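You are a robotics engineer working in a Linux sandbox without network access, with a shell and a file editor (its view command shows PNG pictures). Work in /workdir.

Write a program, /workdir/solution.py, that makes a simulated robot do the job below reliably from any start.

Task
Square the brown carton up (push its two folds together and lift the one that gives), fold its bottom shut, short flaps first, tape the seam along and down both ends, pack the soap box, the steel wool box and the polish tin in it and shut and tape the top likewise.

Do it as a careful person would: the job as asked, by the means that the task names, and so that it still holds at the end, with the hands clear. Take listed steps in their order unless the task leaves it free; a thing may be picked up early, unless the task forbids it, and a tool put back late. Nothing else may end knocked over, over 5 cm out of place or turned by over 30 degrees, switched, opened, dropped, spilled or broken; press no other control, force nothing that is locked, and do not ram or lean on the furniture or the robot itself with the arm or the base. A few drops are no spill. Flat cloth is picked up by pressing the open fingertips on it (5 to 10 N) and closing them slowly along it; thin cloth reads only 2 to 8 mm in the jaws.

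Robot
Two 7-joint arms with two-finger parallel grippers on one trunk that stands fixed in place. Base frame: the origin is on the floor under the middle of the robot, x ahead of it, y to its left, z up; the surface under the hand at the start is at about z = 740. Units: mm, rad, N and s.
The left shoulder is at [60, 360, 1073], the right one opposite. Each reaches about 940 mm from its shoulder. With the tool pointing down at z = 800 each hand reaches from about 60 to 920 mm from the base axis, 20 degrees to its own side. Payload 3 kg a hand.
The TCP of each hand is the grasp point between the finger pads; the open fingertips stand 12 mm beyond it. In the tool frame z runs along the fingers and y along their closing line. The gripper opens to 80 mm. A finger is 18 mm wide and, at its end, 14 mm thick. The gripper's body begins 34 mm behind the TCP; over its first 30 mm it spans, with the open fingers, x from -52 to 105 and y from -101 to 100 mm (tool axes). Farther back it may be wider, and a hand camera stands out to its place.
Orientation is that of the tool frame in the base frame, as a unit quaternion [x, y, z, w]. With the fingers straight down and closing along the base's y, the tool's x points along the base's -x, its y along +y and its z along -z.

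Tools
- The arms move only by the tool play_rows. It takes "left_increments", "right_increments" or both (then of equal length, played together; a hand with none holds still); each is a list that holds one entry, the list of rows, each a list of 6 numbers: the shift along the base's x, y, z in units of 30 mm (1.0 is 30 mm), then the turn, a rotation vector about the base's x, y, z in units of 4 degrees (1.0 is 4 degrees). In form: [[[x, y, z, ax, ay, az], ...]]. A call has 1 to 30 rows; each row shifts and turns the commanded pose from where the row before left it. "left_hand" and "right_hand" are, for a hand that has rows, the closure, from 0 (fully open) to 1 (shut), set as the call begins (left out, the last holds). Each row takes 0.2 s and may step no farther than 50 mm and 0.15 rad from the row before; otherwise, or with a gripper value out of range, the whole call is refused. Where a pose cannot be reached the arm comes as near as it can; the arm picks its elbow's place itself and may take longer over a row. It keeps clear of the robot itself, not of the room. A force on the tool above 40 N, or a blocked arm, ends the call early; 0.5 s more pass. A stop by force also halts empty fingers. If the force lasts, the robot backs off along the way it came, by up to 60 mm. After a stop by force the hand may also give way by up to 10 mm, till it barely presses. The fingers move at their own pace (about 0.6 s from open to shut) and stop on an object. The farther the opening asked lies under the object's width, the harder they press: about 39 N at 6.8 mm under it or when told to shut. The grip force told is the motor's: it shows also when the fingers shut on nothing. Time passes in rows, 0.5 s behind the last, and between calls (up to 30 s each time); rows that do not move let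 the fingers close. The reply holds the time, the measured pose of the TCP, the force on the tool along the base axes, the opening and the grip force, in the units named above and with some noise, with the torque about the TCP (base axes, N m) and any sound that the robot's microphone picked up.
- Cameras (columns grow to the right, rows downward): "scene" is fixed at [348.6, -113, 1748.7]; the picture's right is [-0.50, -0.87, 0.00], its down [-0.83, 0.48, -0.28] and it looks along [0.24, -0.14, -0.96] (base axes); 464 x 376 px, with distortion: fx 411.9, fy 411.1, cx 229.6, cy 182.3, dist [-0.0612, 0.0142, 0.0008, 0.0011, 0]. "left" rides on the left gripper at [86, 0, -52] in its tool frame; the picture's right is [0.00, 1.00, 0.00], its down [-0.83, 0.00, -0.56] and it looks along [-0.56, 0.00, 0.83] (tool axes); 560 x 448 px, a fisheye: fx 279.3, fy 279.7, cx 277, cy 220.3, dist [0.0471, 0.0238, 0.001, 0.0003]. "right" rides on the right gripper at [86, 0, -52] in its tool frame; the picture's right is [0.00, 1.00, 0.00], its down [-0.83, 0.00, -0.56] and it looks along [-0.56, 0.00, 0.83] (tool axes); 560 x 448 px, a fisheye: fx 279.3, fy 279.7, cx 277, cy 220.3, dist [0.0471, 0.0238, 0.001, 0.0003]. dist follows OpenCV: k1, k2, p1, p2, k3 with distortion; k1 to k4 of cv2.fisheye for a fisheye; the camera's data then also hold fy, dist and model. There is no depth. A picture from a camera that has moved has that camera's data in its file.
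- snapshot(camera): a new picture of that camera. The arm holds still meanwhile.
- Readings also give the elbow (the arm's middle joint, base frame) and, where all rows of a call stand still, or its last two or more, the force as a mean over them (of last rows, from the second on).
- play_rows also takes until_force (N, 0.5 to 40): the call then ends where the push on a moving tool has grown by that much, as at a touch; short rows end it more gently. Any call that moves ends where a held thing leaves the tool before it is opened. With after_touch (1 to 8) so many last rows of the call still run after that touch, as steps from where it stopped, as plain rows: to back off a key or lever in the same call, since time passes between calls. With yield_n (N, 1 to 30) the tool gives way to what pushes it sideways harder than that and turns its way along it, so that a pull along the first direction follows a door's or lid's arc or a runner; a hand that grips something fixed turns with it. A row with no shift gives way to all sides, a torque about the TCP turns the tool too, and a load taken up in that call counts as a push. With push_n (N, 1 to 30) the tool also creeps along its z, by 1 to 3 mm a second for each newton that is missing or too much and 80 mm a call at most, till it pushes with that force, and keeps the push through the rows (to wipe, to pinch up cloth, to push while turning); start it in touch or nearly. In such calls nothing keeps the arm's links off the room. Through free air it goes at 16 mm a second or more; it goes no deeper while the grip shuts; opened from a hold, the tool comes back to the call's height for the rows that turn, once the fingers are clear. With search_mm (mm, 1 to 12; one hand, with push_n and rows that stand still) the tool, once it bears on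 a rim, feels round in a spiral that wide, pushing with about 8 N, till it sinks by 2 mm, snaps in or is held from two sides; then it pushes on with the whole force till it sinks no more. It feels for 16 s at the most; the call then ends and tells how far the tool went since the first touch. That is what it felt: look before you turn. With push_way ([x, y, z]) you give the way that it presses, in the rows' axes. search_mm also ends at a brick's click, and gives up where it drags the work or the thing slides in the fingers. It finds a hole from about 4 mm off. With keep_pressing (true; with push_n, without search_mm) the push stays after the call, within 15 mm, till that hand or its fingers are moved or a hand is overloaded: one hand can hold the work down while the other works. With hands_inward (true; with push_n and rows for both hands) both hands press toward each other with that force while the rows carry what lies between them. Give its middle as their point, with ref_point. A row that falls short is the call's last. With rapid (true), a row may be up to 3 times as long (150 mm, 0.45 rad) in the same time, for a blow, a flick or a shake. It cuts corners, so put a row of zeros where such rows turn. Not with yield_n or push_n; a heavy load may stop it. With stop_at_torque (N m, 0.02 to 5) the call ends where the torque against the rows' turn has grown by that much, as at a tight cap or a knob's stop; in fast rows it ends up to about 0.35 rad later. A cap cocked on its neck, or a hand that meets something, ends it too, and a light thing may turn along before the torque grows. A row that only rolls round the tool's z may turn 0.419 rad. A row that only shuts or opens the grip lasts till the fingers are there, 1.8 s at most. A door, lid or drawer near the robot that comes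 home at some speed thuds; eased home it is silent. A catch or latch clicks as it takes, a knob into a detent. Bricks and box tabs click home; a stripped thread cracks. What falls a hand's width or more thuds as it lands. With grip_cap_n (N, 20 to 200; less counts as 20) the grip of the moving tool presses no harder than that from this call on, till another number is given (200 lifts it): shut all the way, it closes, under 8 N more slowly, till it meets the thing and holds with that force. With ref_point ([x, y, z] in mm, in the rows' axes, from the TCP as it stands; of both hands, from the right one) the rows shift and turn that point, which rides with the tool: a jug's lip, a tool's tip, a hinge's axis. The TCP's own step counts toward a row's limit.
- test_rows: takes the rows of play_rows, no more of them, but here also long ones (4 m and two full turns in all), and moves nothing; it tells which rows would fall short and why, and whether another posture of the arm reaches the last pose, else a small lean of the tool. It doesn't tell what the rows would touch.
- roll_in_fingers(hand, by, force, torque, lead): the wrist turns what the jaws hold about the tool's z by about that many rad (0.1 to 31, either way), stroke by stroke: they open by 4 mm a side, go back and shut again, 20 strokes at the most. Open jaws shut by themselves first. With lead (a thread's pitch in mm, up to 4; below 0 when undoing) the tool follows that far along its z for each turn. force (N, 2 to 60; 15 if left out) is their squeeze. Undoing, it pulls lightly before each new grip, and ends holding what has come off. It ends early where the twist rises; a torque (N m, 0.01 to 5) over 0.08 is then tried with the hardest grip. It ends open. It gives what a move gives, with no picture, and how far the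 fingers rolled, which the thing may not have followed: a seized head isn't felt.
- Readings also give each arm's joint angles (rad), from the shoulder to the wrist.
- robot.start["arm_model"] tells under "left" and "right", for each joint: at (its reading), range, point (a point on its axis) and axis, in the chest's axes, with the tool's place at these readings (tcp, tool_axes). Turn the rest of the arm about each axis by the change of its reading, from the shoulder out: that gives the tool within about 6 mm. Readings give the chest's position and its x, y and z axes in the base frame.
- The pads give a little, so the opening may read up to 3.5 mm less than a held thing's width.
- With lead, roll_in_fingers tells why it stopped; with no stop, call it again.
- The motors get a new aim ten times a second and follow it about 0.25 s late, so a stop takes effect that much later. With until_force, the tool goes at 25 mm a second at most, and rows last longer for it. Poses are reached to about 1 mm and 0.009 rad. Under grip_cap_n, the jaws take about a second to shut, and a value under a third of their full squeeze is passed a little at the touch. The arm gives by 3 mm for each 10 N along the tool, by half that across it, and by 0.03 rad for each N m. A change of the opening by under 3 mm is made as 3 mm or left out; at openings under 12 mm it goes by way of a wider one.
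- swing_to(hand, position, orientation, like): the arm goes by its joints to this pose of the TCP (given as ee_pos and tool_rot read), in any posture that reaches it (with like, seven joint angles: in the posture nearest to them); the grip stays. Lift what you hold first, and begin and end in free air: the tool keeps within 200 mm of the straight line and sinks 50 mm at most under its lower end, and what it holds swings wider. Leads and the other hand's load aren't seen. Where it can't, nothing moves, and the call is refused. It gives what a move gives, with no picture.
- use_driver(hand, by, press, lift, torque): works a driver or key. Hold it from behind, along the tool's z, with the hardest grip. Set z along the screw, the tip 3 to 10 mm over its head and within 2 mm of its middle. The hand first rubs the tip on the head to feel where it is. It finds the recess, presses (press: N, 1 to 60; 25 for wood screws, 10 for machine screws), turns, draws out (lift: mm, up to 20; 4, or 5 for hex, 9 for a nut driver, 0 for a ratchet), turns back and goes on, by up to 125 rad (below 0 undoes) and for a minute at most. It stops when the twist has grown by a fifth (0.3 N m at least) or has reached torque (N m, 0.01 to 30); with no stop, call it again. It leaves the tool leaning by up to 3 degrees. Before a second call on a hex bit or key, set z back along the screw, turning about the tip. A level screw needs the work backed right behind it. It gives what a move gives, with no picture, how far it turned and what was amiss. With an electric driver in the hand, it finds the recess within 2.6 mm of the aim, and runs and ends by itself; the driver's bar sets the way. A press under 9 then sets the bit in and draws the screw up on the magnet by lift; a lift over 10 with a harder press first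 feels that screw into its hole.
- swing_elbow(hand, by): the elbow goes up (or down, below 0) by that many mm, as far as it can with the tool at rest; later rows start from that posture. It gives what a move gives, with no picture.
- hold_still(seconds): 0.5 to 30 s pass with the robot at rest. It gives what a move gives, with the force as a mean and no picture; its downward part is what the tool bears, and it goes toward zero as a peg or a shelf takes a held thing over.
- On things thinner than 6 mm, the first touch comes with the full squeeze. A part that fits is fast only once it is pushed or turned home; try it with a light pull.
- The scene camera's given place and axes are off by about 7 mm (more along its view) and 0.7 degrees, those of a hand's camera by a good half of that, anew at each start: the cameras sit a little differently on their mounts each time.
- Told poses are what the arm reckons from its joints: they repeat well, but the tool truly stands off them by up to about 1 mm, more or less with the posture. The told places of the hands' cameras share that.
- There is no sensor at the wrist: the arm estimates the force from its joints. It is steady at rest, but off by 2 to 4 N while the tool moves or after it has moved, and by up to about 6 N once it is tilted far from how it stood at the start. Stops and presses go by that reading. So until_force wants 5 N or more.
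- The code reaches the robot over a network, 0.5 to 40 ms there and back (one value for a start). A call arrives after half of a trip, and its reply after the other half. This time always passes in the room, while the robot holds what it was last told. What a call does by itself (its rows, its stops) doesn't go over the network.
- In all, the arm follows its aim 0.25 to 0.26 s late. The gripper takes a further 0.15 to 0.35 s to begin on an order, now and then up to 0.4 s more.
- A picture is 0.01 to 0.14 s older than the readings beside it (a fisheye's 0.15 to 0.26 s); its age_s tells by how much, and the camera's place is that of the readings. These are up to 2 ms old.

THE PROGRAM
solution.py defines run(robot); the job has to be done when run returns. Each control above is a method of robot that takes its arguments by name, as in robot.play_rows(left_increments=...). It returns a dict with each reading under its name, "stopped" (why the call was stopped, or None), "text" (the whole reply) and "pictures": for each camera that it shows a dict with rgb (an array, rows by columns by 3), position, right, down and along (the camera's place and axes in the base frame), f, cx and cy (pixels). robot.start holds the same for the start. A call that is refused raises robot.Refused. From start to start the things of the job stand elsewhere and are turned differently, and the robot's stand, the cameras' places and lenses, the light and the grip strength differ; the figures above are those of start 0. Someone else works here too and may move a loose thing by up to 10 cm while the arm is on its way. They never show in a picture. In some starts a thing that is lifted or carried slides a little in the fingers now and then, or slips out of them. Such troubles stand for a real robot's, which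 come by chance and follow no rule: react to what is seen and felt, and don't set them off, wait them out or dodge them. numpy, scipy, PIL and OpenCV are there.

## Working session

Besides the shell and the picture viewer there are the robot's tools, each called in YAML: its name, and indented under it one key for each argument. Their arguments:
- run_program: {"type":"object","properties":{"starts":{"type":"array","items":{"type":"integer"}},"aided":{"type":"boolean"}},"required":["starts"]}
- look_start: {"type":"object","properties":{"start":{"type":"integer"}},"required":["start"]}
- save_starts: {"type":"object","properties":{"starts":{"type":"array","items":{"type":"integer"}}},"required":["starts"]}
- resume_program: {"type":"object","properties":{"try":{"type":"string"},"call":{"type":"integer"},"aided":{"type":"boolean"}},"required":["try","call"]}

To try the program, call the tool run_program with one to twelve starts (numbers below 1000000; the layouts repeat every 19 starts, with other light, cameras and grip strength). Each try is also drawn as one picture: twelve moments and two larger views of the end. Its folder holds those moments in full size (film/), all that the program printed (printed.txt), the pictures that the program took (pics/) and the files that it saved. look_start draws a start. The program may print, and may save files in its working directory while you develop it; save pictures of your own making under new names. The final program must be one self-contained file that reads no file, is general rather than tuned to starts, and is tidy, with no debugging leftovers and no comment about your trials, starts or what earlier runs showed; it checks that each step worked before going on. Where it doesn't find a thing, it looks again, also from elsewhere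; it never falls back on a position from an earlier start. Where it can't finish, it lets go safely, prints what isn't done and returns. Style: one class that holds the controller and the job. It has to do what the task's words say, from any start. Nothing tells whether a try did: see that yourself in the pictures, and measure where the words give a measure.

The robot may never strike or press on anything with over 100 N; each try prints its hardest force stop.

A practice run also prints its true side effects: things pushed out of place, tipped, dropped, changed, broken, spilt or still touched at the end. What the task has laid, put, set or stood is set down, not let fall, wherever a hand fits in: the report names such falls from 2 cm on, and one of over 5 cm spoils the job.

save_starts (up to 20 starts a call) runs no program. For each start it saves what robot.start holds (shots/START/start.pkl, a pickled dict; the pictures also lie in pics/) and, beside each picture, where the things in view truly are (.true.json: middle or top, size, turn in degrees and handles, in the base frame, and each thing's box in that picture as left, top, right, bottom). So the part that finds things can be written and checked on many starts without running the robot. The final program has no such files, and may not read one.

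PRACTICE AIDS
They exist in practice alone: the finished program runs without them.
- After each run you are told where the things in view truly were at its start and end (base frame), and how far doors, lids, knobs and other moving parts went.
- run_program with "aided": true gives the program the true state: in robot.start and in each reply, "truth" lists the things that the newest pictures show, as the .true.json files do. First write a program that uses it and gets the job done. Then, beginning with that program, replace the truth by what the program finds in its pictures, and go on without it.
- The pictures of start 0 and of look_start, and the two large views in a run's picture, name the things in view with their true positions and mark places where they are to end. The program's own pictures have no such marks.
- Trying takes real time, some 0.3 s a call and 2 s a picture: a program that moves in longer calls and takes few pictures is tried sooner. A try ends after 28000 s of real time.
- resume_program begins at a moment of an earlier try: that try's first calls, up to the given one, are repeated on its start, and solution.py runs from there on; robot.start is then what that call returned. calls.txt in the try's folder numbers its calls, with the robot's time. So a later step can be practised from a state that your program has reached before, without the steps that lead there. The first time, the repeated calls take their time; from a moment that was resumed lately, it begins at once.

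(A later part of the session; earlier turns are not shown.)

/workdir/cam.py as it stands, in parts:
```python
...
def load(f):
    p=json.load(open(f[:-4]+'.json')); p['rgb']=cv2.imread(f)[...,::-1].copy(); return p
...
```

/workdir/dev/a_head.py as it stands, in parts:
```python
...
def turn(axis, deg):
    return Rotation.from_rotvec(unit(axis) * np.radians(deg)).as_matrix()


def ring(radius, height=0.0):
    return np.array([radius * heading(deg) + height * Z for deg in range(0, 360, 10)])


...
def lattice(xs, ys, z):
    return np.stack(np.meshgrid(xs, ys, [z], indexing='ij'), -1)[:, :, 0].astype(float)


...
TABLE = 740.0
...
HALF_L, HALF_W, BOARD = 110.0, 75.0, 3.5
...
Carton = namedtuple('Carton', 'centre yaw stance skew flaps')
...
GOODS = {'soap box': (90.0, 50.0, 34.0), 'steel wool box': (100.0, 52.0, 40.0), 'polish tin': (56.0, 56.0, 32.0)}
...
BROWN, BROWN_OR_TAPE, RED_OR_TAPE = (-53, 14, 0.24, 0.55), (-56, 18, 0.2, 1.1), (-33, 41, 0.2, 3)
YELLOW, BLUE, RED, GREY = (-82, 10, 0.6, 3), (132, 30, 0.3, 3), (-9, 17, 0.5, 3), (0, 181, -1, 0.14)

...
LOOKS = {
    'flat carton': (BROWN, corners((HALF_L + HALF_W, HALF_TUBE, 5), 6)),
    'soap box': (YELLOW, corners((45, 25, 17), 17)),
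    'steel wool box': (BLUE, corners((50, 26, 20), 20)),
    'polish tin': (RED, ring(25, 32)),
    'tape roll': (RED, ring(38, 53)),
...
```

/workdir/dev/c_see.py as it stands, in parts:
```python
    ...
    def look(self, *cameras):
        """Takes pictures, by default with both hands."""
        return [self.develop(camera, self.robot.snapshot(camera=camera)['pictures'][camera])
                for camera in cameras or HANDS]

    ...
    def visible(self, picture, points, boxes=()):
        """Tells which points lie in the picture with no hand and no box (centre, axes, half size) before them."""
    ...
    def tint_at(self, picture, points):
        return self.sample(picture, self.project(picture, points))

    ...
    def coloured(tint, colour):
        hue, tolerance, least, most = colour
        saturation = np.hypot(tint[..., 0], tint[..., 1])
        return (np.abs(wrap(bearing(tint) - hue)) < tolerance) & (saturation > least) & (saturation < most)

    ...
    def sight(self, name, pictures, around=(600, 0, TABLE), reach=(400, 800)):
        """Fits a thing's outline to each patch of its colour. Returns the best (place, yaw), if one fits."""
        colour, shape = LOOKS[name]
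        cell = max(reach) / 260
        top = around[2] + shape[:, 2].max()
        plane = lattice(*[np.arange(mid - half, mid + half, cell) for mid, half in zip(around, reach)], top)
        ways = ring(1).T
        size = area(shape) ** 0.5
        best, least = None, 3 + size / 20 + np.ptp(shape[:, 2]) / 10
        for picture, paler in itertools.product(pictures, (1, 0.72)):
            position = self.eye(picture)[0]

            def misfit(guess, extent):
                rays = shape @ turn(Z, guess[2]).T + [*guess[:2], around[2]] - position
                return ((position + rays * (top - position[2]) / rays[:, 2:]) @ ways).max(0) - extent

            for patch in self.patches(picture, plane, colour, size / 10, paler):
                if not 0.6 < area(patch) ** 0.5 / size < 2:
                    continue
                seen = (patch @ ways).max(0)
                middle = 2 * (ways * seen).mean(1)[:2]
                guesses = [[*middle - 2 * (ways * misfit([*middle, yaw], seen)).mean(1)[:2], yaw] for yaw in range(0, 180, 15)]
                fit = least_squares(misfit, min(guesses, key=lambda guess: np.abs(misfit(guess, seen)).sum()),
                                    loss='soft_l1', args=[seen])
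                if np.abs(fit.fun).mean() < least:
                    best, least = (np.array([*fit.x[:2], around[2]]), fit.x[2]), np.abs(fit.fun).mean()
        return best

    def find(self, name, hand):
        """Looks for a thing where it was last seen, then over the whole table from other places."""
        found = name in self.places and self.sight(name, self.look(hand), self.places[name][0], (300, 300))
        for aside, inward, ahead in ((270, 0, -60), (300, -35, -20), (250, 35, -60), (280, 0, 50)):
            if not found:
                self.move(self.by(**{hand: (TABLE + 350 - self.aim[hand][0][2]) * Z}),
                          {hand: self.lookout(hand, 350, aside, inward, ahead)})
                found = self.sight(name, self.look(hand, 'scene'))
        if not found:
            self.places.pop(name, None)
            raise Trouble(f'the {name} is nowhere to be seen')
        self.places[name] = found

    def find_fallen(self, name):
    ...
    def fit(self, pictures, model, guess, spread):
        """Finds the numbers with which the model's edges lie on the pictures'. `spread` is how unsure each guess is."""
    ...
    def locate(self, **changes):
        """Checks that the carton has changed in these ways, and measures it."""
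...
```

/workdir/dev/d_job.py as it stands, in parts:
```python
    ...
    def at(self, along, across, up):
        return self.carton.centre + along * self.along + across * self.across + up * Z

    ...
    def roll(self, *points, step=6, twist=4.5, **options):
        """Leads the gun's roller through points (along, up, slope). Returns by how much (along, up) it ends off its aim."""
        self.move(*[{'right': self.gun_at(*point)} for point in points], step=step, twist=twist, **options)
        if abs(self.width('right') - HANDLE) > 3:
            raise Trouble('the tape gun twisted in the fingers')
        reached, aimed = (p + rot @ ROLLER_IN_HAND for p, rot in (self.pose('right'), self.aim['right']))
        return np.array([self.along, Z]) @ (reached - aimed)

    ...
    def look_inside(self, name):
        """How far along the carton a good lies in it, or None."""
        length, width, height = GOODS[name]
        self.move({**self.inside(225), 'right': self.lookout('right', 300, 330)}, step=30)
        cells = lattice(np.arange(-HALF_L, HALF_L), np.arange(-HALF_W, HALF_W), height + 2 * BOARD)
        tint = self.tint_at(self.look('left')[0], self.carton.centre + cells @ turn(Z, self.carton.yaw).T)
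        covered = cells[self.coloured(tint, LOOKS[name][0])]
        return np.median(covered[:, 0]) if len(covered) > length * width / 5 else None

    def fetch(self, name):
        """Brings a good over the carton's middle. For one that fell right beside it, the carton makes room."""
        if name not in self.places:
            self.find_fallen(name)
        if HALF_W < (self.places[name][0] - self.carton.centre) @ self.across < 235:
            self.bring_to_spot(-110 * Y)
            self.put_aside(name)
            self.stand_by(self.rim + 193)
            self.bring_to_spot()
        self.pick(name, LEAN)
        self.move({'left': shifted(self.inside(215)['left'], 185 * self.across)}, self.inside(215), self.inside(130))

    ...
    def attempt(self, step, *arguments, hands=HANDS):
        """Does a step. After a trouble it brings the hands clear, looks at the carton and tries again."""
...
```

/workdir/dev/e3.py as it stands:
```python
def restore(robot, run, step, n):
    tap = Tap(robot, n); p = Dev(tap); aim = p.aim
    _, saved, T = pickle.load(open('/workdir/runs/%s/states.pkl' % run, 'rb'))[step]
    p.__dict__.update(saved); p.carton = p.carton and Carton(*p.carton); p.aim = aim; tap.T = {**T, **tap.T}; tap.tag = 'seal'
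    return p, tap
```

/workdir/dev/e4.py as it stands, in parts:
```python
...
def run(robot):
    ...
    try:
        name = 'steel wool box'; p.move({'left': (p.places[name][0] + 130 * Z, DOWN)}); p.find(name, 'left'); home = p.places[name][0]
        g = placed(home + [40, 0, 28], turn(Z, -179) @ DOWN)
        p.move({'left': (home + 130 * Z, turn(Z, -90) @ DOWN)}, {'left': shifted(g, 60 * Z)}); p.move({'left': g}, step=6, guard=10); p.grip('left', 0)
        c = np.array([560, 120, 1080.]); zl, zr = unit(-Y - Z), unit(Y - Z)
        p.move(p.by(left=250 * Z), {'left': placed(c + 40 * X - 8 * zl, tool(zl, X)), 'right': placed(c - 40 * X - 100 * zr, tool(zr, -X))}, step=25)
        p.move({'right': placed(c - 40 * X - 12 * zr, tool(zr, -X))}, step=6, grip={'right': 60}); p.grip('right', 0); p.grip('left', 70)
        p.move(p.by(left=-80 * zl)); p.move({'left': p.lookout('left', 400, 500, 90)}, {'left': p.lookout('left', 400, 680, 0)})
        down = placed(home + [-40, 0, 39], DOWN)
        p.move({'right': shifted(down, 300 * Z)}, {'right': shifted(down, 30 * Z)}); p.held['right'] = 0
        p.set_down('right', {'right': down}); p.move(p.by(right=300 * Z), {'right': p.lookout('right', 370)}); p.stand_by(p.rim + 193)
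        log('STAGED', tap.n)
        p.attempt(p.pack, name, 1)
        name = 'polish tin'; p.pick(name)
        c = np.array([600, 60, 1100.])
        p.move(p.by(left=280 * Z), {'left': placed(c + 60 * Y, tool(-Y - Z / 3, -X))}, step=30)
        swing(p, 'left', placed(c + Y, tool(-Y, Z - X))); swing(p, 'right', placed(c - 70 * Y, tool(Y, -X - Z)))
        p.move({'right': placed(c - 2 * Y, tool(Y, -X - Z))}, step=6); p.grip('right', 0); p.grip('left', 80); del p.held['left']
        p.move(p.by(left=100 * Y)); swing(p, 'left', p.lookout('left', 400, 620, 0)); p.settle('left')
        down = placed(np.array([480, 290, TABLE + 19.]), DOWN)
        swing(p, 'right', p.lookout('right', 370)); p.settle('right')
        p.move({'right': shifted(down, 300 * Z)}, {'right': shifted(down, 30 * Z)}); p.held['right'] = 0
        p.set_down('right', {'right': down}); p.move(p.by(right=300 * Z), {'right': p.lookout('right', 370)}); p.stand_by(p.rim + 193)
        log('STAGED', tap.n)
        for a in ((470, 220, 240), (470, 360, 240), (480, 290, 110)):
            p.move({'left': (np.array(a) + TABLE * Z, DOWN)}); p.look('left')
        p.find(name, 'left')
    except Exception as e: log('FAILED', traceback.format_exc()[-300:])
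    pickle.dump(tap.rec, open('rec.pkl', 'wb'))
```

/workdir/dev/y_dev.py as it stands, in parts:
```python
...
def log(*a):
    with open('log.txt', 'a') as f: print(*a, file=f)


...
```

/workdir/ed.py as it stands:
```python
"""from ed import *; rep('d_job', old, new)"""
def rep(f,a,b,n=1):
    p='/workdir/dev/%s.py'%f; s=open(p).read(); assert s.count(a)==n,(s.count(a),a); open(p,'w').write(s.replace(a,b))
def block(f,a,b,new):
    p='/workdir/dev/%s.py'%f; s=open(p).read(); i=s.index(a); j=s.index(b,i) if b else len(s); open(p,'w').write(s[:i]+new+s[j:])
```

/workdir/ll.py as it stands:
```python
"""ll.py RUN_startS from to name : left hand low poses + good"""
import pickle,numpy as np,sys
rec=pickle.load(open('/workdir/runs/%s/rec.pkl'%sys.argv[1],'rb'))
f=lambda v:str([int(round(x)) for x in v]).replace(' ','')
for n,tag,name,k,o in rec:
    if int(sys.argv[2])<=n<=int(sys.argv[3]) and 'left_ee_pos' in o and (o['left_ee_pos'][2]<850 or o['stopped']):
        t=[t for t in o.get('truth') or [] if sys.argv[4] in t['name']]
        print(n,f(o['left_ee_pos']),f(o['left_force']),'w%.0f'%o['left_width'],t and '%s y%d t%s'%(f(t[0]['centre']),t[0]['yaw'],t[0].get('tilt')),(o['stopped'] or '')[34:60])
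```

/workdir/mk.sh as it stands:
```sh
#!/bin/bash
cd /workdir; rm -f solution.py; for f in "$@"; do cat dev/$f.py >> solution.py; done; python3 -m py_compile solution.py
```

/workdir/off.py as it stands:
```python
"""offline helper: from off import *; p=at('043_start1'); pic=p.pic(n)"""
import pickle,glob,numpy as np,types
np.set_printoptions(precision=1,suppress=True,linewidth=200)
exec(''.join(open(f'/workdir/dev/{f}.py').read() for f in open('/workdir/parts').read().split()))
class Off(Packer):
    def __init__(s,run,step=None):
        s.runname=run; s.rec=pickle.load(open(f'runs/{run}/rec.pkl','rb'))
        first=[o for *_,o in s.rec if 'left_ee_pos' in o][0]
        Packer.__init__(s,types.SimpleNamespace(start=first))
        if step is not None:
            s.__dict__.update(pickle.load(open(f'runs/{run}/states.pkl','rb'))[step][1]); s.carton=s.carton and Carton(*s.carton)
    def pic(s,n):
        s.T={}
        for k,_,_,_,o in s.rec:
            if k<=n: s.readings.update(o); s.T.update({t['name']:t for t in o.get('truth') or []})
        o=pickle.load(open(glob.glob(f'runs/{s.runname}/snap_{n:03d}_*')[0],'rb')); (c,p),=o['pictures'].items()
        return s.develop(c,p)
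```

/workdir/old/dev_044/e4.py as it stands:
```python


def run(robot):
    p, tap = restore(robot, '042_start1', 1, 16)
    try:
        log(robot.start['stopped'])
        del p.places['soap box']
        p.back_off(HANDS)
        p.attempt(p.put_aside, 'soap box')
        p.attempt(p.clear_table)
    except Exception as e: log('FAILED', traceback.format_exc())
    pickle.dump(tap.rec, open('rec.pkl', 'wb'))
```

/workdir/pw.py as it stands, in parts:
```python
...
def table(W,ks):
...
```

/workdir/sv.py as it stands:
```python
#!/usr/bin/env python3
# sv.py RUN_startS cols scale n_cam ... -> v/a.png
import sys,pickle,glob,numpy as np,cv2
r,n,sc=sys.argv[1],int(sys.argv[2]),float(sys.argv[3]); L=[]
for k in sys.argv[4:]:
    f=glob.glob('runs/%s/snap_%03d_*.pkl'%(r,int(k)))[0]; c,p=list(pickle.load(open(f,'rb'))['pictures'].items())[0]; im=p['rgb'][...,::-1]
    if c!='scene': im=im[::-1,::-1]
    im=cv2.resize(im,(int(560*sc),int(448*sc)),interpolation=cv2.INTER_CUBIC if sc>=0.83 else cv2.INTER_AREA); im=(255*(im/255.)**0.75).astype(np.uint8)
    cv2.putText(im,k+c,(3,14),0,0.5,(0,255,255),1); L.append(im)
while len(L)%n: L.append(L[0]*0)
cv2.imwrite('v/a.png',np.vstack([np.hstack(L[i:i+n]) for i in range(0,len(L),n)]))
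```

resume_program:
  try: "057_start38"
  call: 219
  aided: true

```text
start 38: the program ran to its end; ended at 476 s after 12 calls; force stops 0; side effects: stock wool is still touched; picture: runs/060_start38/film.png
truly, at the start (base frame, mm): brown carton middle [503.0, -245.0, 742.0], turned -79.0 degrees; soap box middle [667.0, -18.0, 757.0], turned 109.0 degrees; brown carton inside top [459.0, -254.0, 818.0], turned -79.0 degrees; steel wool box middle [487.0, -31.0, 760.0], turned 38.0 degrees; polish tin middle [499.0, 118.0, 756.0], turned -109.0 degrees; brown carton back bottom flap middle [443.0, -409.0, 751.0], turned to 0.0 degrees (shut 90.0, open 0.0); brown carton back wall middle [531.0, -393.0, 751.0], turned to 178.0 degrees (shut 90.0, open 0.0); brown carton back top flap middle [618.0, -376.0, 751.0], turned to 0.0 degrees (shut 90.0, open 0.0); brown carton front bottom flap middle [415.0, -262.0, 742.0], turned to 0.0 degrees (shut 90.0, open 0.0); brown carton left bottom flap middle [413.0, -227.0, 748.0], turned to 0.0 degrees (shut 90.0, open 0.0); brown carton left wall middle [496.0, -211.0, 748.0], turned to 2.0 degrees (shut 90.0, open 0.0); orange cloth middle [763.0, 180.0, 766.0], its own corners [[837.0, 143.0, 743.0], [753.0, 228.0, 743.0], [665.0, 235.0, 743.0], [762.0, 56.0, 743.0]], 28% lying open; red tape gun middle [574.0, -586.0, 769.0], turned 10.0 degrees; brown carton front top flap middle [590.0, -229.0, 742.0], turned to 0.0 degrees (shut 90.0, open 0.0); brown carton left top flap middle [580.0, -195.0, 748.0], turned to 0.0 degrees (shut 90.0, open 0.0); carton leaflet middle [887.0, -265.0, 873.0], turned -81.0 degrees
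truly, at the end (base frame, mm): brown carton middle [477.0, 85.0, 792.0], turned 15.0 degrees; soap box middle [690.0, 355.0, 757.0], turned 180.0 degrees; brown carton inside top [496.0, 10.0, 748.0], turned 15.0 degrees; steel wool box middle [444.0, 341.0, 1064.0], turned -1.0 degrees; polish tin middle [562.0, 355.0, 756.0], turned -69.0 degrees; brown carton front top flap middle [470.0, 109.0, 872.0], turned to -41.3 degrees (shut 90.0, open 0.0); brown carton left top flap middle [389.0, -18.0, 877.0], turned to 0.1 degrees (shut 90.0, open 0.0); brown carton right top flap middle [605.0, 39.0, 877.0], turned to 0.0 degrees (shut 90.0, open 0.0)
truly, parts that move: brown carton back bottom flap turns from 90 (shut) to 0 (open) degrees: 0 at the start, 0 to 90 on the way, 90 at the end; brown carton back wall turns from 90 (shut) to 0 (open) degrees: 178 at the start, 90.7 to 178 on the way, 90.7 at the end; brown carton back top flap turns from 90 (shut) to 0 (open) degrees: 0 at the start, -40.9 to 0 on the way, -40.9 at the end; brown carton front bottom flap turns from 90 (shut) to 0 (open) degrees: 0 at the start, 0 to 90.2 on the way, 90.2 at the end; brown carton left bottom flap turns from 90 (shut) to 0 (open) degrees: 0 at the start, 0 to 89.9 on the way, 89.9 at the end; brown carton left wall turns from 90 (shut) to 0 (open) degrees: 2 at the start, 2 to 89.3 on the way, 89.3 at the end; brown carton front top flap turns from 90 (shut) to 0 (open) degrees: 0 at the start, -41.3 to 0 on the way, -41.3 at the end; brown carton left top flap turns from 90 (shut) to 0 (open) degrees: 0 at the start, 0 to 0.1 on the way, 0.1 at the end
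```

```bash
cd /workdir && grep -v "^pack\|measured" runs/060_start38/log.txt | cut -c1-170 | head -30; python3 ll.py 060_start38 228 275 wool
```

```text
   found steel wool box [436.8 355. ] -0 err [-1.2  0. ] -0.0
   note: right hand out of reach, approached as far as the arm can: row 7 (row 7: the arm is stretched; short by 16.0 mm and 0.035 rad)
FAILED ine 189, in play
    self.call(self.robot.play_rows, stations[-1], **arguments)
    ~~~~~~~~~^^^^^^^^^^^^^^^^^^^^^^^^^^^^^^^^^^^^^^^^^^^^^^^^^
  File "solution.py", line 174, in call
    raise Trouble(self.readings['stopped'] or 'a pose was out of reach')
<run_path>.Trouble: a pose was out of reach
```

```bash
cd /workdir && sed -i "s/home + \[-40, 0, 39\]/np.array([385, 250, TABLE + 39])/; s/\[480, 290, TABLE + 19.\]/[400, 250, TABLE + 19.]/; s/shifted(down, 300 \* Z)/shifted(down, 210 * Z)/; s/((470, 220, 240), (470, 360, 240), (480, 290, 110))/((400, 180, 240), (400, 320, 240), (400, 250, 110))/" dev/e4.py; ./mk.sh $(cat parts) y_dev e3 e4
```

```text
(no output)
```

resume_program:
  try: "057_start38"
  call: 219
  aided: true

```text
start 38: the program ran to its end; ended at 661 s after 124 calls; force stops 0; side effects: none; picture: runs/061_start38/film.png
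truly, at the start (base frame, mm): brown carton middle [503.0, -245.0, 742.0], turned -79.0 degrees; soap box middle [667.0, -18.0, 757.0], turned 109.0 degrees; brown carton inside top [459.0, -254.0, 818.0], turned -79.0 degrees; steel wool box middle [487.0, -31.0, 760.0], turned 38.0 degrees; polish tin middle [499.0, 118.0, 756.0], turned -109.0 degrees; brown carton back bottom flap middle [443.0, -409.0, 751.0], turned to 0.0 degrees (shut 90.0, open 0.0); brown carton back wall middle [531.0, -393.0, 751.0], turned to 178.0 degrees (shut 90.0, open 0.0); brown carton back top flap middle [618.0, -376.0, 751.0], turned to 0.0 degrees (shut 90.0, open 0.0); brown carton front bottom flap middle [415.0, -262.0, 742.0], turned to 0.0 degrees (shut 90.0, open 0.0); brown carton left bottom flap middle [413.0, -227.0, 748.0], turned to 0.0 degrees (shut 90.0, open 0.0); brown carton left wall middle [496.0, -211.0, 748.0], turned to 2.0 degrees (shut 90.0, open 0.0); orange cloth middle [763.0, 180.0, 766.0], its own corners [[837.0, 143.0, 743.0], [753.0, 228.0, 743.0], [665.0, 235.0, 743.0], [762.0, 56.0, 743.0]], 28% lying open; red tape gun middle [574.0, -586.0, 769.0], turned 10.0 degrees; brown carton front top flap middle [590.0, -229.0, 742.0], turned to 0.0 degrees (shut 90.0, open 0.0); brown carton left top flap middle [580.0, -195.0, 748.0], turned to 0.0 degrees (shut 90.0, open 0.0); carton leaflet middle [887.0, -265.0, 873.0], turned -81.0 degrees
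truly, at the end (base frame, mm): brown carton middle [486.0, 86.0, 792.0], turned 14.0 degrees; soap box middle [690.0, 355.0, 757.0], turned 180.0 degrees; brown carton inside top [504.0, 11.0, 748.0], turned 14.0 degrees; steel wool box middle [580.0, 40.0, 767.0], turned -75.0 degrees; polish tin middle [400.0, 250.0, 756.0], turned -62.0 degrees; brown carton left top flap middle [395.0, -15.0, 877.0], turned to -1.5 degrees (shut 90.0, open 0.0); brown carton back top flap middle [529.0, -87.0, 872.0], turned to -40.8 degrees (shut 90.0, open 0.0); brown carton left wall middle [396.0, -15.0, 792.0], turned to 89.3 degrees (shut 90.0, open 0.0); brown carton back wall middle [524.0, -63.0, 792.0], turned to 90.7 degrees (shut 90.0, open 0.0); brown carton front top flap middle [480.0, 110.0, 872.0], turned to -41.2 degrees (shut 90.0, open 0.0); brown carton right top flap middle [613.0, 38.0, 877.0], turned to 0.0 degrees (shut 90.0, open 0.0); brown carton left bottom flap middle [433.0, -6.0, 746.0], turned to 89.9 degrees (shut 90.0, open 0.0); brown carton back bottom flap middle [515.0, -26.0, 742.0], turned to 90.0 degrees (shut 90.0, open 0.0); brown carton front bottom flap middle [495.0, 49.0, 742.0], turned to 90.2 degrees (shut 90.0, open 0.0); brown carton right wall middle [614.0, 38.0, 792.0], turned to 89.3 degrees (shut 90.0, open 0.0); brown carton right bottom flap middle [576.0, 28.0, 746.0], turned to 89.9 degrees (shut 90.0, open 0.0)
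truly, parts that move: brown carton back bottom flap turns from 90 (shut) to 0 (open) degrees: 0 at the start, 0 to 90 on the way, 90 at the end; brown carton back wall turns from 90 (shut) to 0 (open) degrees: 178 at the start, 90.7 to 178 on the way, 90.7 at the end; brown carton back top flap turns from 90 (shut) to 0 (open) degrees: 0 at the start, -40.9 to 0 on the way, -40.8 at the end; brown carton front bottom flap turns from 90 (shut) to 0 (open) degrees: 0 at the start, 0 to 90.2 on the way, 90.2 at the end; brown carton left bottom flap turns from 90 (shut) to 0 (open) degrees: 0 at the start, 0 to 89.9 on the way, 89.9 at the end; brown carton left wall turns from 90 (shut) to 0 (open) degrees: 2 at the start, 2 to 89.3 on the way, 89.3 at the end; brown carton front top flap turns from 90 (shut) to 0 (open) degrees: 0 at the start, -41.3 to 0 on the way, -41.2 at the end; brown carton left top flap turns from 90 (shut) to 0 (open) degrees: 0 at the start, -5.5 to 0.1 on the way, -1.5 at the end
```

```bash
cd /workdir && grep -v "^pack\|measured" runs/061_start38/log.txt | cut -c1-170 | head -30; python3 ll.py 061_start38 228 275 wool
```

```text
   found steel wool box [437.4 355.6] 0 err [-0.6  0.6] 0.0
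STAGED 238
   inside steel wool box None
   found steel wool box [428.3 246.9] 0 err [ 3.3 -3.1] 0.0
   found steel wool box [429.1 251.3] -0 err [4.1 1.3] -0.0
TROUBLE the steel wool box stood on its side
   inside steel wool box None
   found steel wool box [426.7 292.4] 0 err [1.7 0.4] 0.0
   fallen steel wool box [426.5 291.9 740. ] 0.0 [425.0, 292.0, 760.0] 180
   found steel wool box [424.1 292.2] 0 err [-0.9  0.2] 0.0
   inside steel wool box 78
   found polish tin [563.  354.9] 75 err [ 1.  -0.1] -0.0
STAGED 325
FAILED  File "solution.py", line 1284, in find
    Packer.find(s, name, hand); c, y = s.places[name]; T = s.robot.T; o = ''
    ~~~~~~~~~~~^^^^^^^^^^^^^^^
  File "solution.py", line 353, in find
    raise Trouble(f'the {name} is nowhere to be seen')
<run_path>.Trouble: the polish tin is nowhere to be seen

245 [424,252,840] [0,2,2] w76 [425,250,766] y0 t90 
246 [424,251,776] [1,1,2] w76 [425,250,766] y0 t90 
247 [424,251,776] [1,2,2] w40 [425,252,766] y0 t90 
248 [424,251,776] [1,1,2] w52 [425,252,766] y0 t90 
249 [424,252,795] [1,0,0] w52 [425,252,766] y0 t90 
250 [424,252,795] [0,0,0] w39 [425,252,766] y0 t90 
251 [424,297,794] [1,1,3] w39 [425,277,773] y0 t135 
252 [424,297,793] [0,2,2] w80 [425,289,769] y0 t157 
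253 [425,298,833] [1,3,1] w80 [425,292,760] y0 t180 
255 [425,298,833] [1,3,2] w80 [425,292,760] y0 t180 
256 [425,297,833] [1,3,2] w80 [425,292,760] y0 t180 
275 [418,292,841] [0,1,1] w76 [425,292,760] y0 t180 
```

```bash
cd /workdir; cp dev/e4.py dev/e5_handover.py; ./sv.py 061_start38 3 0.8 327 329 331 332 334 335
```

```text
Traceback (most recent call last):
  File "/workdir/./sv.py", line 6, in <module>
    f=glob.glob('runs/%s/snap_%03d_*.pkl'%(r,int(k)))[0]; c,p=list(pickle.load(open(f,'rb'))['pictures'].items())[0]; im=p['rgb'][...,::-1]
      ~~~~~~~~~~~~~~~~~~~~~~~~~~~~~~~~~~~~~~~~~~~~~~~^^^
IndexError: list index out of range
```

View /workdir/v/a.png

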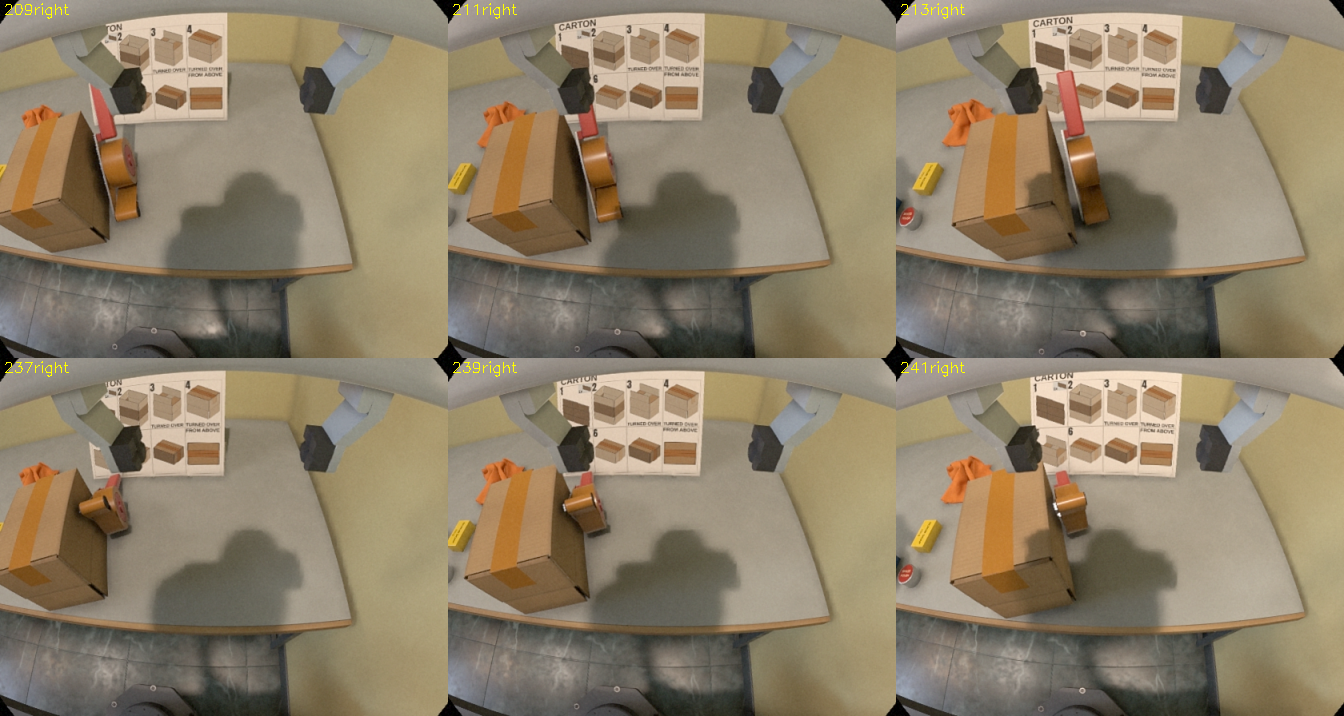

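```bash
cd /workdir && ls runs/061_start38/ | grep "snap_3[2-9]" | tr '\n' ' '; ./sv.py 061_start38 3 0.8 327 329 331 333 334 336
```

```text
snap_327_left.pkl snap_329_left.pkl snap_331_left.pkl snap_333_left.pkl snap_334_scene.pkl snap_336_left.pkl snap_337_scene.pkl snap_339_left.pkl snap_340_scene.pkl snap_342_left.pkl snap_343_scene.pkl 
```

View /workdir/v/a.png

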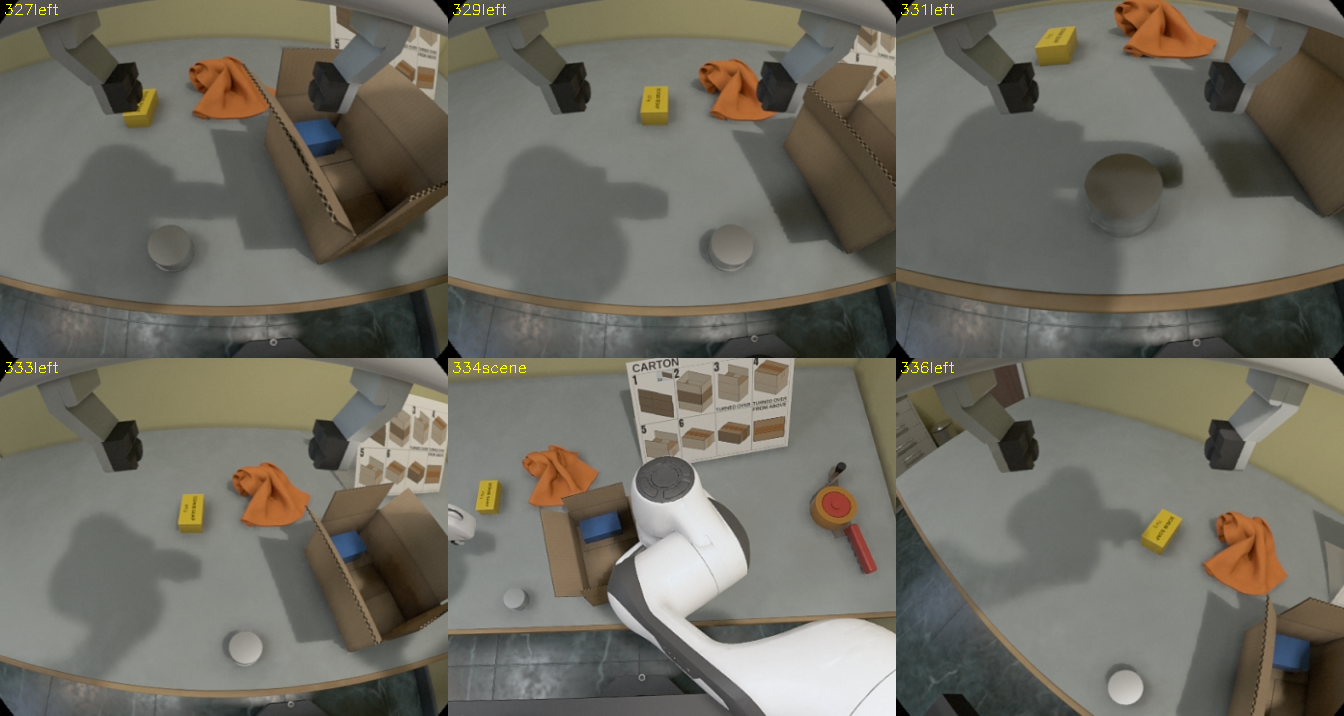

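```bash
cd /workdir && python3 - <<'E'
from ed import *
rep('c_see',"""fit.x[2]), np.abs(fit.fun).mean()
        return best
""","""fit.x[2]), np.abs(fit.fun).mean()
        return best or name == 'polish tin' and self.sight_rim(pictures[0], around, reach)

    def sight_rim(self, picture, around, reach):
        \"\"\"Finds the tin by its round rim: upside down it is as grey as the table.\"\"\"
        width, _, height = GOODS['polish tin']
        plane = lattice(*[np.arange(mid - half, mid + half) for mid, half in zip(around, reach)], around[2] + height)
        by_x, by_y = np.gradient(self.tint_at(picture, plane)[..., 2])
        slope = by_x + 1j * by_y
        edges = slope ** 2 / (np.abs(slope) ** 2 + 2e-5)
        roundness = sum((np.roll(edges, (-round(x), -round(y)), (0, 1)) * (x - 1j * y) / (x + 1j * y)).real / 36
                        for x, y, _ in ring(width / 2))
        top = plane.reshape(-1, 3)[roundness.argmax()]
        self.dbg = roundness.max(), top
        return (top - height * Z, 0.0) if roundness.max() > 0.6 and self.visible(picture, top) else None
""")
E
cat > tr.py <<'E'
from off import *
import time
p=Off('061_start38'); p.__dict__.update(pickle.load(open('runs/057_start38/states.pkl','rb'))[9][1]); p.carton=Carton(*p.carton)
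for n in (327,329,331,333,336,339,342):
    t=time.time(); r=p.sight_rim(p.pic(n),(600,0,TABLE),(400,800)); print(n,'%.2f'%p.dbg[0],p.dbg[1],bool(r),'%.1f'%(time.time()-t))
for run in ('057_start38','057_start45','057_start50','057_start56','045_start13'):
    p=Off(run,12); n0=pickle.load(open(f'runs/{run}/states.pkl','rb'))[11][0]
    out=[]
    for n in [n for n,_,name,k,o in p.rec if name=='snapshot' and k['camera']=='left']:
        pic=p.pic(n)
        if n%2 and n<n0: continue
        r=p.sight_rim(pic,(600,0,TABLE),(400,800)); d=np.linalg.norm(p.dbg[1][:2]-p.T['polish tin']['centre'][:2]) if 'polish tin' in p.T else 999
        out.append('%.2f%s'%(p.dbg[0],'T' if d<15 else '!' if r else ''))
    print(run,*out)
E
python3 tr.py
```

```text
327 0.69 [400. 248. 772.] True 0.5
329 0.76 [399. 249. 772.] True 0.4
331 0.63 [400. 253. 772.] True 0.4
333 0.85 [399. 252. 772.] True 0.4
336 0.95 [401. 250. 772.] True 0.4
339 0.88 [401. 249. 772.] True 0.4
342 0.67 [584.  31. 772.] True 0.4
057_start38 0.89T 0.96T 0.59 0.91T 0.89T 0.60! 0.54 0.91T 0.95T 0.60 0.64! 0.60 0.88T 0.64! 0.93T 0.66! 0.64! 0.63! 0.62! 0.52
057_start45 0.89T 0.84T 0.54 0.57 0.89T 0.85T 0.93T 0.63! 0.58 0.95T 0.91T 0.63 0.90T 0.92T 0.55 0.57 0.92T 0.89T 0.61! 0.62! 0.59 0.83T 0.65T 0.97T 0.62! 0.62! 0.64! 0.58 0.58
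057_start50 0.91T 0.94T 0.66 0.93T 0.92T 0.90T 0.90T 0.89T 0.57 0.60 0.92T 0.58 0.91T 0.93T 0.59 0.88T 0.93T 0.59 0.91T 0.93T 0.89T 0.89T 0.66 0.98T 0.62 0.66 0.66 0.65! 0.70!
057_start56 0.99T 0.89T 0.59 0.86T 0.88T 0.90T 0.90T 0.88T 0.67! 0.66 0.93T 0.66! 0.92T 0.94T 0.71! 0.91T 0.60! 0.84T 0.61! 0.65! 0.65! 0.58 0.59
045_start13 0.93T 0.88T 0.83T 0.59 0.92T 0.89T 0.68! 0.58 0.92T 0.86T 0.65! 0.94T 0.66! 0.65! 0.89T 0.65! 0.63! 0.82T 0.93T 0.66! 0.87T 0.89T 0.95T 0.86T 0.60T 0.99T 0.60! 0.61! 0.58 0.51 0.63!
```

```bash
cd /workdir && python3 - <<'E'
from ed import *
rep('c_see',"""        by_x, by_y = np.gradient(self.tint_at(picture, plane)[..., 2])
""","""        tint = cv2.blur(self.tint_at(picture, plane), (3, 3))
        by_x, by_y = np.gradient(tint[..., 2])
""")
rep('c_see',"for x, y, _ in ring(width / 2))","for x, y, _ in ring(width / 2 - 1)) * self.coloured(cv2.blur(tint, (31, 31)), METAL)")
rep('c_see',"roundness.max() > 0.6 ","roundness.max() > 0.72 ")
rep('a_head',"YELLOW, BLUE, RED, GREY = (-82, 10, 0.6, 3), (132, 30, 0.3, 3), (-9, 17, 0.5, 3), (0, 181, -1, 0.14)","YELLOW, BLUE, RED = (-82, 10, 0.6, 3), (132, 30, 0.3, 3), (-9, 17, 0.5, 3)\nGREY, METAL = (0, 181, -1, 0.14), (0, 181, -1, 0.28)")
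E
python3 tr.py
```

```text
327 0.80 [401. 250. 772.] True 0.6
329 0.86 [402. 251. 772.] True 0.4
331 0.80 [399. 251. 772.] True 0.4
333 0.93 [401. 249. 772.] True 0.4
336 0.99 [401. 250. 772.] True 0.4
339 0.98 [401. 248. 772.] True 0.5
342 0.61 [ 805. -129.  772.] False 0.4
057_start38 0.63 0.52 0.56 0.58 0.62 0.55 0.52 0.66 0.53 0.56 0.55 0.55 0.49 0.56 0.53 0.54 0.55 0.54 0.50 0.52
057_start45 0.57 0.73 0.57 0.46 0.64 0.55 0.49 0.55 0.55 0.61 0.59 0.55 0.67 0.66 0.50 0.56 0.64 0.58 0.57 0.57 0.58 0.54 0.56 0.56 0.64 0.58 0.59 0.59 0.58
057_start50 0.66 0.61 0.62 0.65 0.57 0.57 0.59 0.56 0.60 0.60 0.62 0.59 0.51 0.62 0.59 0.55 0.57 0.60 0.60 0.60 0.54 0.58 0.61 0.59 0.61 0.62 0.61 0.58 0.64
057_start56 0.98T 0.64 0.64 0.62 0.68 0.70 0.63 0.62 0.59 0.65 0.57 0.66 0.53 0.60 0.64 0.52 0.65 0.65 0.57 0.59 0.56 0.58 0.59
045_start13 0.54 0.60 0.62 0.57 0.71 0.66 0.48 0.62 0.68 0.62 0.59 0.59 0.57 0.60 0.56 0.60 0.61 0.51 0.71 0.61 0.57 0.61 0.58 0.52 0.56 0.62 0.57 0.60 0.61 0.53 0.60
```

```bash
cd /workdir && python3 - <<'E'
from ed import *
rep('c_see',"        self.dbg = roundness.max(), top\n","")
rep('c_see',"roundness.max() > 0.72 ","roundness.max() > 0.75 ")
block('d_job',"        tint = self.tint_at(self.look('left')[0], self.carton.centre + cells","    def fetch(",'''        picture, = self.look('left')
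        covered = cells[self.coloured(self.tint_at(picture, self.carton.centre + cells @ turn(Z, self.carton.yaw).T), LOOKS[name][0])]
        if len(covered) > length * width / 5:
            return np.median(covered[:, 0])
        found = name == 'polish tin' and self.sight_rim(picture, self.at(0, 0, 2 * BOARD), (100, 100))
        return (found[0] - self.carton.centre) @ self.along if found else None

''')
E
cat > dev/e4.py <<'E'


def run(robot):
    p, tap = restore(robot, '057_start38', 9, 325); tap.tag = 'pack'
    try:
        p.locate(); del p.places['polish tin']
        p.attempt(p.pack, 'soap box', 0); p.packed.clear(); log('STAGED', tap.n)
        p.attempt(p.pack, 'soap box', -1)
        p.attempt(p.pack, 'polish tin', 0); p.packed.clear(); log('STAGED', tap.n)
        p.attempt(p.pack, 'polish tin', 0)
    except Exception as e: log('FAILED', traceback.format_exc()[-300:])
    pickle.dump(tap.rec, open('rec.pkl', 'wb'))
E
./mk.sh $(cat parts) y_dev e3 e4
```

```text
(no output)
```

resume_program:
  try: "061_start38"
  call: 325
  aided: true

```text
start 38: the program ran to its end; ended at 772 s after 80 calls; force stops 0; side effects: none; picture: runs/062_start38/film.png
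truly, at the start (base frame, mm): brown carton middle [503.0, -245.0, 742.0], turned -79.0 degrees; soap box middle [667.0, -18.0, 757.0], turned 109.0 degrees; brown carton inside top [459.0, -254.0, 818.0], turned -79.0 degrees; steel wool box middle [487.0, -31.0, 760.0], turned 38.0 degrees; polish tin middle [499.0, 118.0, 756.0], turned -109.0 degrees; brown carton back bottom flap middle [443.0, -409.0, 751.0], turned to 0.0 degrees (shut 90.0, open 0.0); brown carton back wall middle [531.0, -393.0, 751.0], turned to 178.0 degrees (shut 90.0, open 0.0); brown carton back top flap middle [618.0, -376.0, 751.0], turned to 0.0 degrees (shut 90.0, open 0.0); brown carton front bottom flap middle [415.0, -262.0, 742.0], turned to 0.0 degrees (shut 90.0, open 0.0); brown carton left bottom flap middle [413.0, -227.0, 748.0], turned to 0.0 degrees (shut 90.0, open 0.0); brown carton left wall middle [496.0, -211.0, 748.0], turned to 2.0 degrees (shut 90.0, open 0.0); orange cloth middle [763.0, 180.0, 766.0], its own corners [[837.0, 143.0, 743.0], [753.0, 228.0, 743.0], [665.0, 235.0, 743.0], [762.0, 56.0, 743.0]], 28% lying open; red tape gun middle [574.0, -586.0, 769.0], turned 10.0 degrees; brown carton front top flap middle [590.0, -229.0, 742.0], turned to 0.0 degrees (shut 90.0, open 0.0); brown carton left top flap middle [580.0, -195.0, 748.0], turned to 0.0 degrees (shut 90.0, open 0.0); carton leaflet middle [887.0, -265.0, 873.0], turned -81.0 degrees
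truly, at the end (base frame, mm): brown carton middle [488.0, 84.0, 792.0], turned 14.0 degrees; soap box middle [506.0, 21.0, 761.0], turned 104.0 degrees; brown carton inside top [506.0, 10.0, 748.0], turned 14.0 degrees; steel wool box middle [582.0, 39.0, 767.0], turned -76.0 degrees; polish tin middle [400.0, 250.0, 756.0], turned -62.0 degrees; brown carton front top flap middle [482.0, 109.0, 872.0], turned to -41.2 degrees (shut 90.0, open 0.0); brown carton left top flap middle [398.0, -17.0, 877.0], turned to -1.5 degrees (shut 90.0, open 0.0); brown carton back top flap middle [532.0, -89.0, 872.0], turned to -40.8 degrees (shut 90.0, open 0.0); brown carton right top flap middle [616.0, 36.0, 877.0], turned to 0.0 degrees (shut 90.0, open 0.0); brown carton left wall middle [399.0, -17.0, 792.0], turned to 89.3 degrees (shut 90.0, open 0.0); brown carton back wall middle [526.0, -65.0, 792.0], turned to 90.7 degrees (shut 90.0, open 0.0); brown carton left bottom flap middle [436.0, -7.0, 745.0], turned to 89.8 degrees (shut 90.0, open 0.0); brown carton front bottom flap middle [497.0, 47.0, 742.0], turned to 90.1 degrees (shut 90.0, open 0.0); brown carton right wall middle [616.0, 36.0, 792.0], turned to 89.3 degrees (shut 90.0, open 0.0); brown carton back bottom flap middle [517.0, -28.0, 742.0], turned to 90.0 degrees (shut 90.0, open 0.0); brown carton right bottom flap middle [579.0, 27.0, 745.0], turned to 89.8 degrees (shut 90.0, open 0.0)
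truly, parts that move: brown carton back bottom flap turns from 90 (shut) to 0 (open) degrees: 0 at the start, 0 to 90 on the way, 90 at the end; brown carton back wall turns from 90 (shut) to 0 (open) degrees: 178 at the start, 90.7 to 178 on the way, 90.7 at the end; brown carton back top flap turns from 90 (shut) to 0 (open) degrees: 0 at the start, -40.9 to 0 on the way, -40.8 at the end; brown carton front bottom flap turns from 90 (shut) to 0 (open) degrees: 0 at the start, 0 to 90.2 on the way, 90.1 at the end; brown carton left bottom flap turns from 90 (shut) to 0 (open) degrees: 0 at the start, 0 to 89.9 on the way, 89.8 at the end; brown carton left wall turns from 90 (shut) to 0 (open) degrees: 2 at the start, 2 to 89.3 on the way, 89.3 at the end; brown carton front top flap turns from 90 (shut) to 0 (open) degrees: 0 at the start, -41.3 to 0 on the way, -41.2 at the end; brown carton left top flap turns from 90 (shut) to 0 (open) degrees: 0 at the start, -5.5 to 0.1 on the way, -1.5 at the end
```

```bash
cd /workdir && grep -v "^pack\|measured" runs/062_start38/log.txt | cut -c1-170 | head -30; grep -c . runs/062_start38/log.txt
```

```text
   inside soap box None
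   found soap box [689.5 355.3] 0 err [-0.5  0.3] 0.0
   inside soap box 4
STAGED 351
   inside soap box 4
   note: stopped in row 21 (left hand): the force on the tool changed by as much as was asked; the commanded pose now lies on the row's line, as far along as the tool got
TROUBLE stopped in row 21 (left hand): the force on the tool changed by as much as was asked; the commanded pose now lies on the row's line, as far along as the tool got
   inside soap box 3
   note: stopped in row 20 (left hand): the force on the tool changed by as much as was asked; the commanded pose now lies on the row's line, as far along as the tool got
TROUBLE stopped in row 20 (left hand): the force on the tool changed by as much as was asked; the commanded pose now lies on the row's line, as far along as the tool got
   inside soap box 3
   note: stopped in row 21 (left hand): the force on the tool changed by as much as was asked; the commanded pose now lies on the row's line, as far along as the tool got
TROUBLE stopped in row 21 (left hand): the force on the tool changed by as much as was asked; the commanded pose now lies on the row's line, as far along as the tool got
   inside soap box 4
   note: stopped in row 21 (left hand): the force on the tool changed by as much as was asked; the commanded pose now lies on the row's line, as far along as the tool got
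TROUBLE stopped in row 21 (left hand): the force on the tool changed by as much as was asked; the commanded pose now lies on the row's line, as far along as the tool got
FAILED ^^^^
  File "solution.py", line 175, in call
    raise Trouble(self.readings['stopped'] or 'a pose was out of reach')
<run_path>.Trouble: stopped in row 21 (left hand): the force on the tool changed by as much as was asked; the commanded pose now lies on the row's line, as far along as t

84
```

```bash
cd /workdir && cat parts && python3 ll.py 062_start38 351 400 soap | head -80; cat dev/e4.py
```

```text
a_head b_motion c_see d_job
355 [507,27,800] [1,1,3] w80 [505,22,761] y104 t0  force on the tool changed
357 [507,27,800] [2,0,2] w80 [505,22,761] y104 t0 
358 [507,27,800] [2,0,2] w80 [505,22,761] y104 t0 
359 [506,23,833] [0,-1,2] w80 [505,22,761] y104 t0 
369 [505,27,800] [0,1,3] w80 [505,22,761] y104 t0  force on the tool changed
371 [504,28,800] [0,0,2] w80 [505,22,761] y104 t0 
372 [504,28,800] [0,-1,2] w80 [505,22,761] y104 t0 
373 [506,23,834] [1,0,0] w80 [505,22,761] y104 t0 
383 [506,26,800] [0,1,4] w80 [506,21,761] y104 t0  force on the tool changed
385 [506,26,801] [0,1,4] w80 [506,21,761] y104 t0 
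386 [506,26,801] [0,1,4] w80 [506,21,761] y104 t0 
387 [506,23,834] [2,-1,0] w80 [506,21,761] y104 t0 
397 [509,26,800] [0,1,3] w80 [506,21,761] y104 t0  force on the tool changed
399 [509,26,800] [0,1,3] w80 [506,21,761] y104 t0 
400 [509,26,800] [0,1,3] w80 [506,21,761] y104 t0 


def run(robot):
    p, tap = restore(robot, '057_start38', 9, 325); tap.tag = 'pack'
    try:
        p.locate(); del p.places['polish tin']
        p.attempt(p.pack, 'soap box', 0); p.packed.clear(); log('STAGED', tap.n)
        p.attempt(p.pack, 'soap box', -1)
        p.attempt(p.pack, 'polish tin', 0); p.packed.clear(); log('STAGED', tap.n)
        p.attempt(p.pack, 'polish tin', 0)
    except Exception as e: log('FAILED', traceback.format_exc()[-300:])
    pickle.dump(tap.rec, open('rec.pkl', 'wb'))
```

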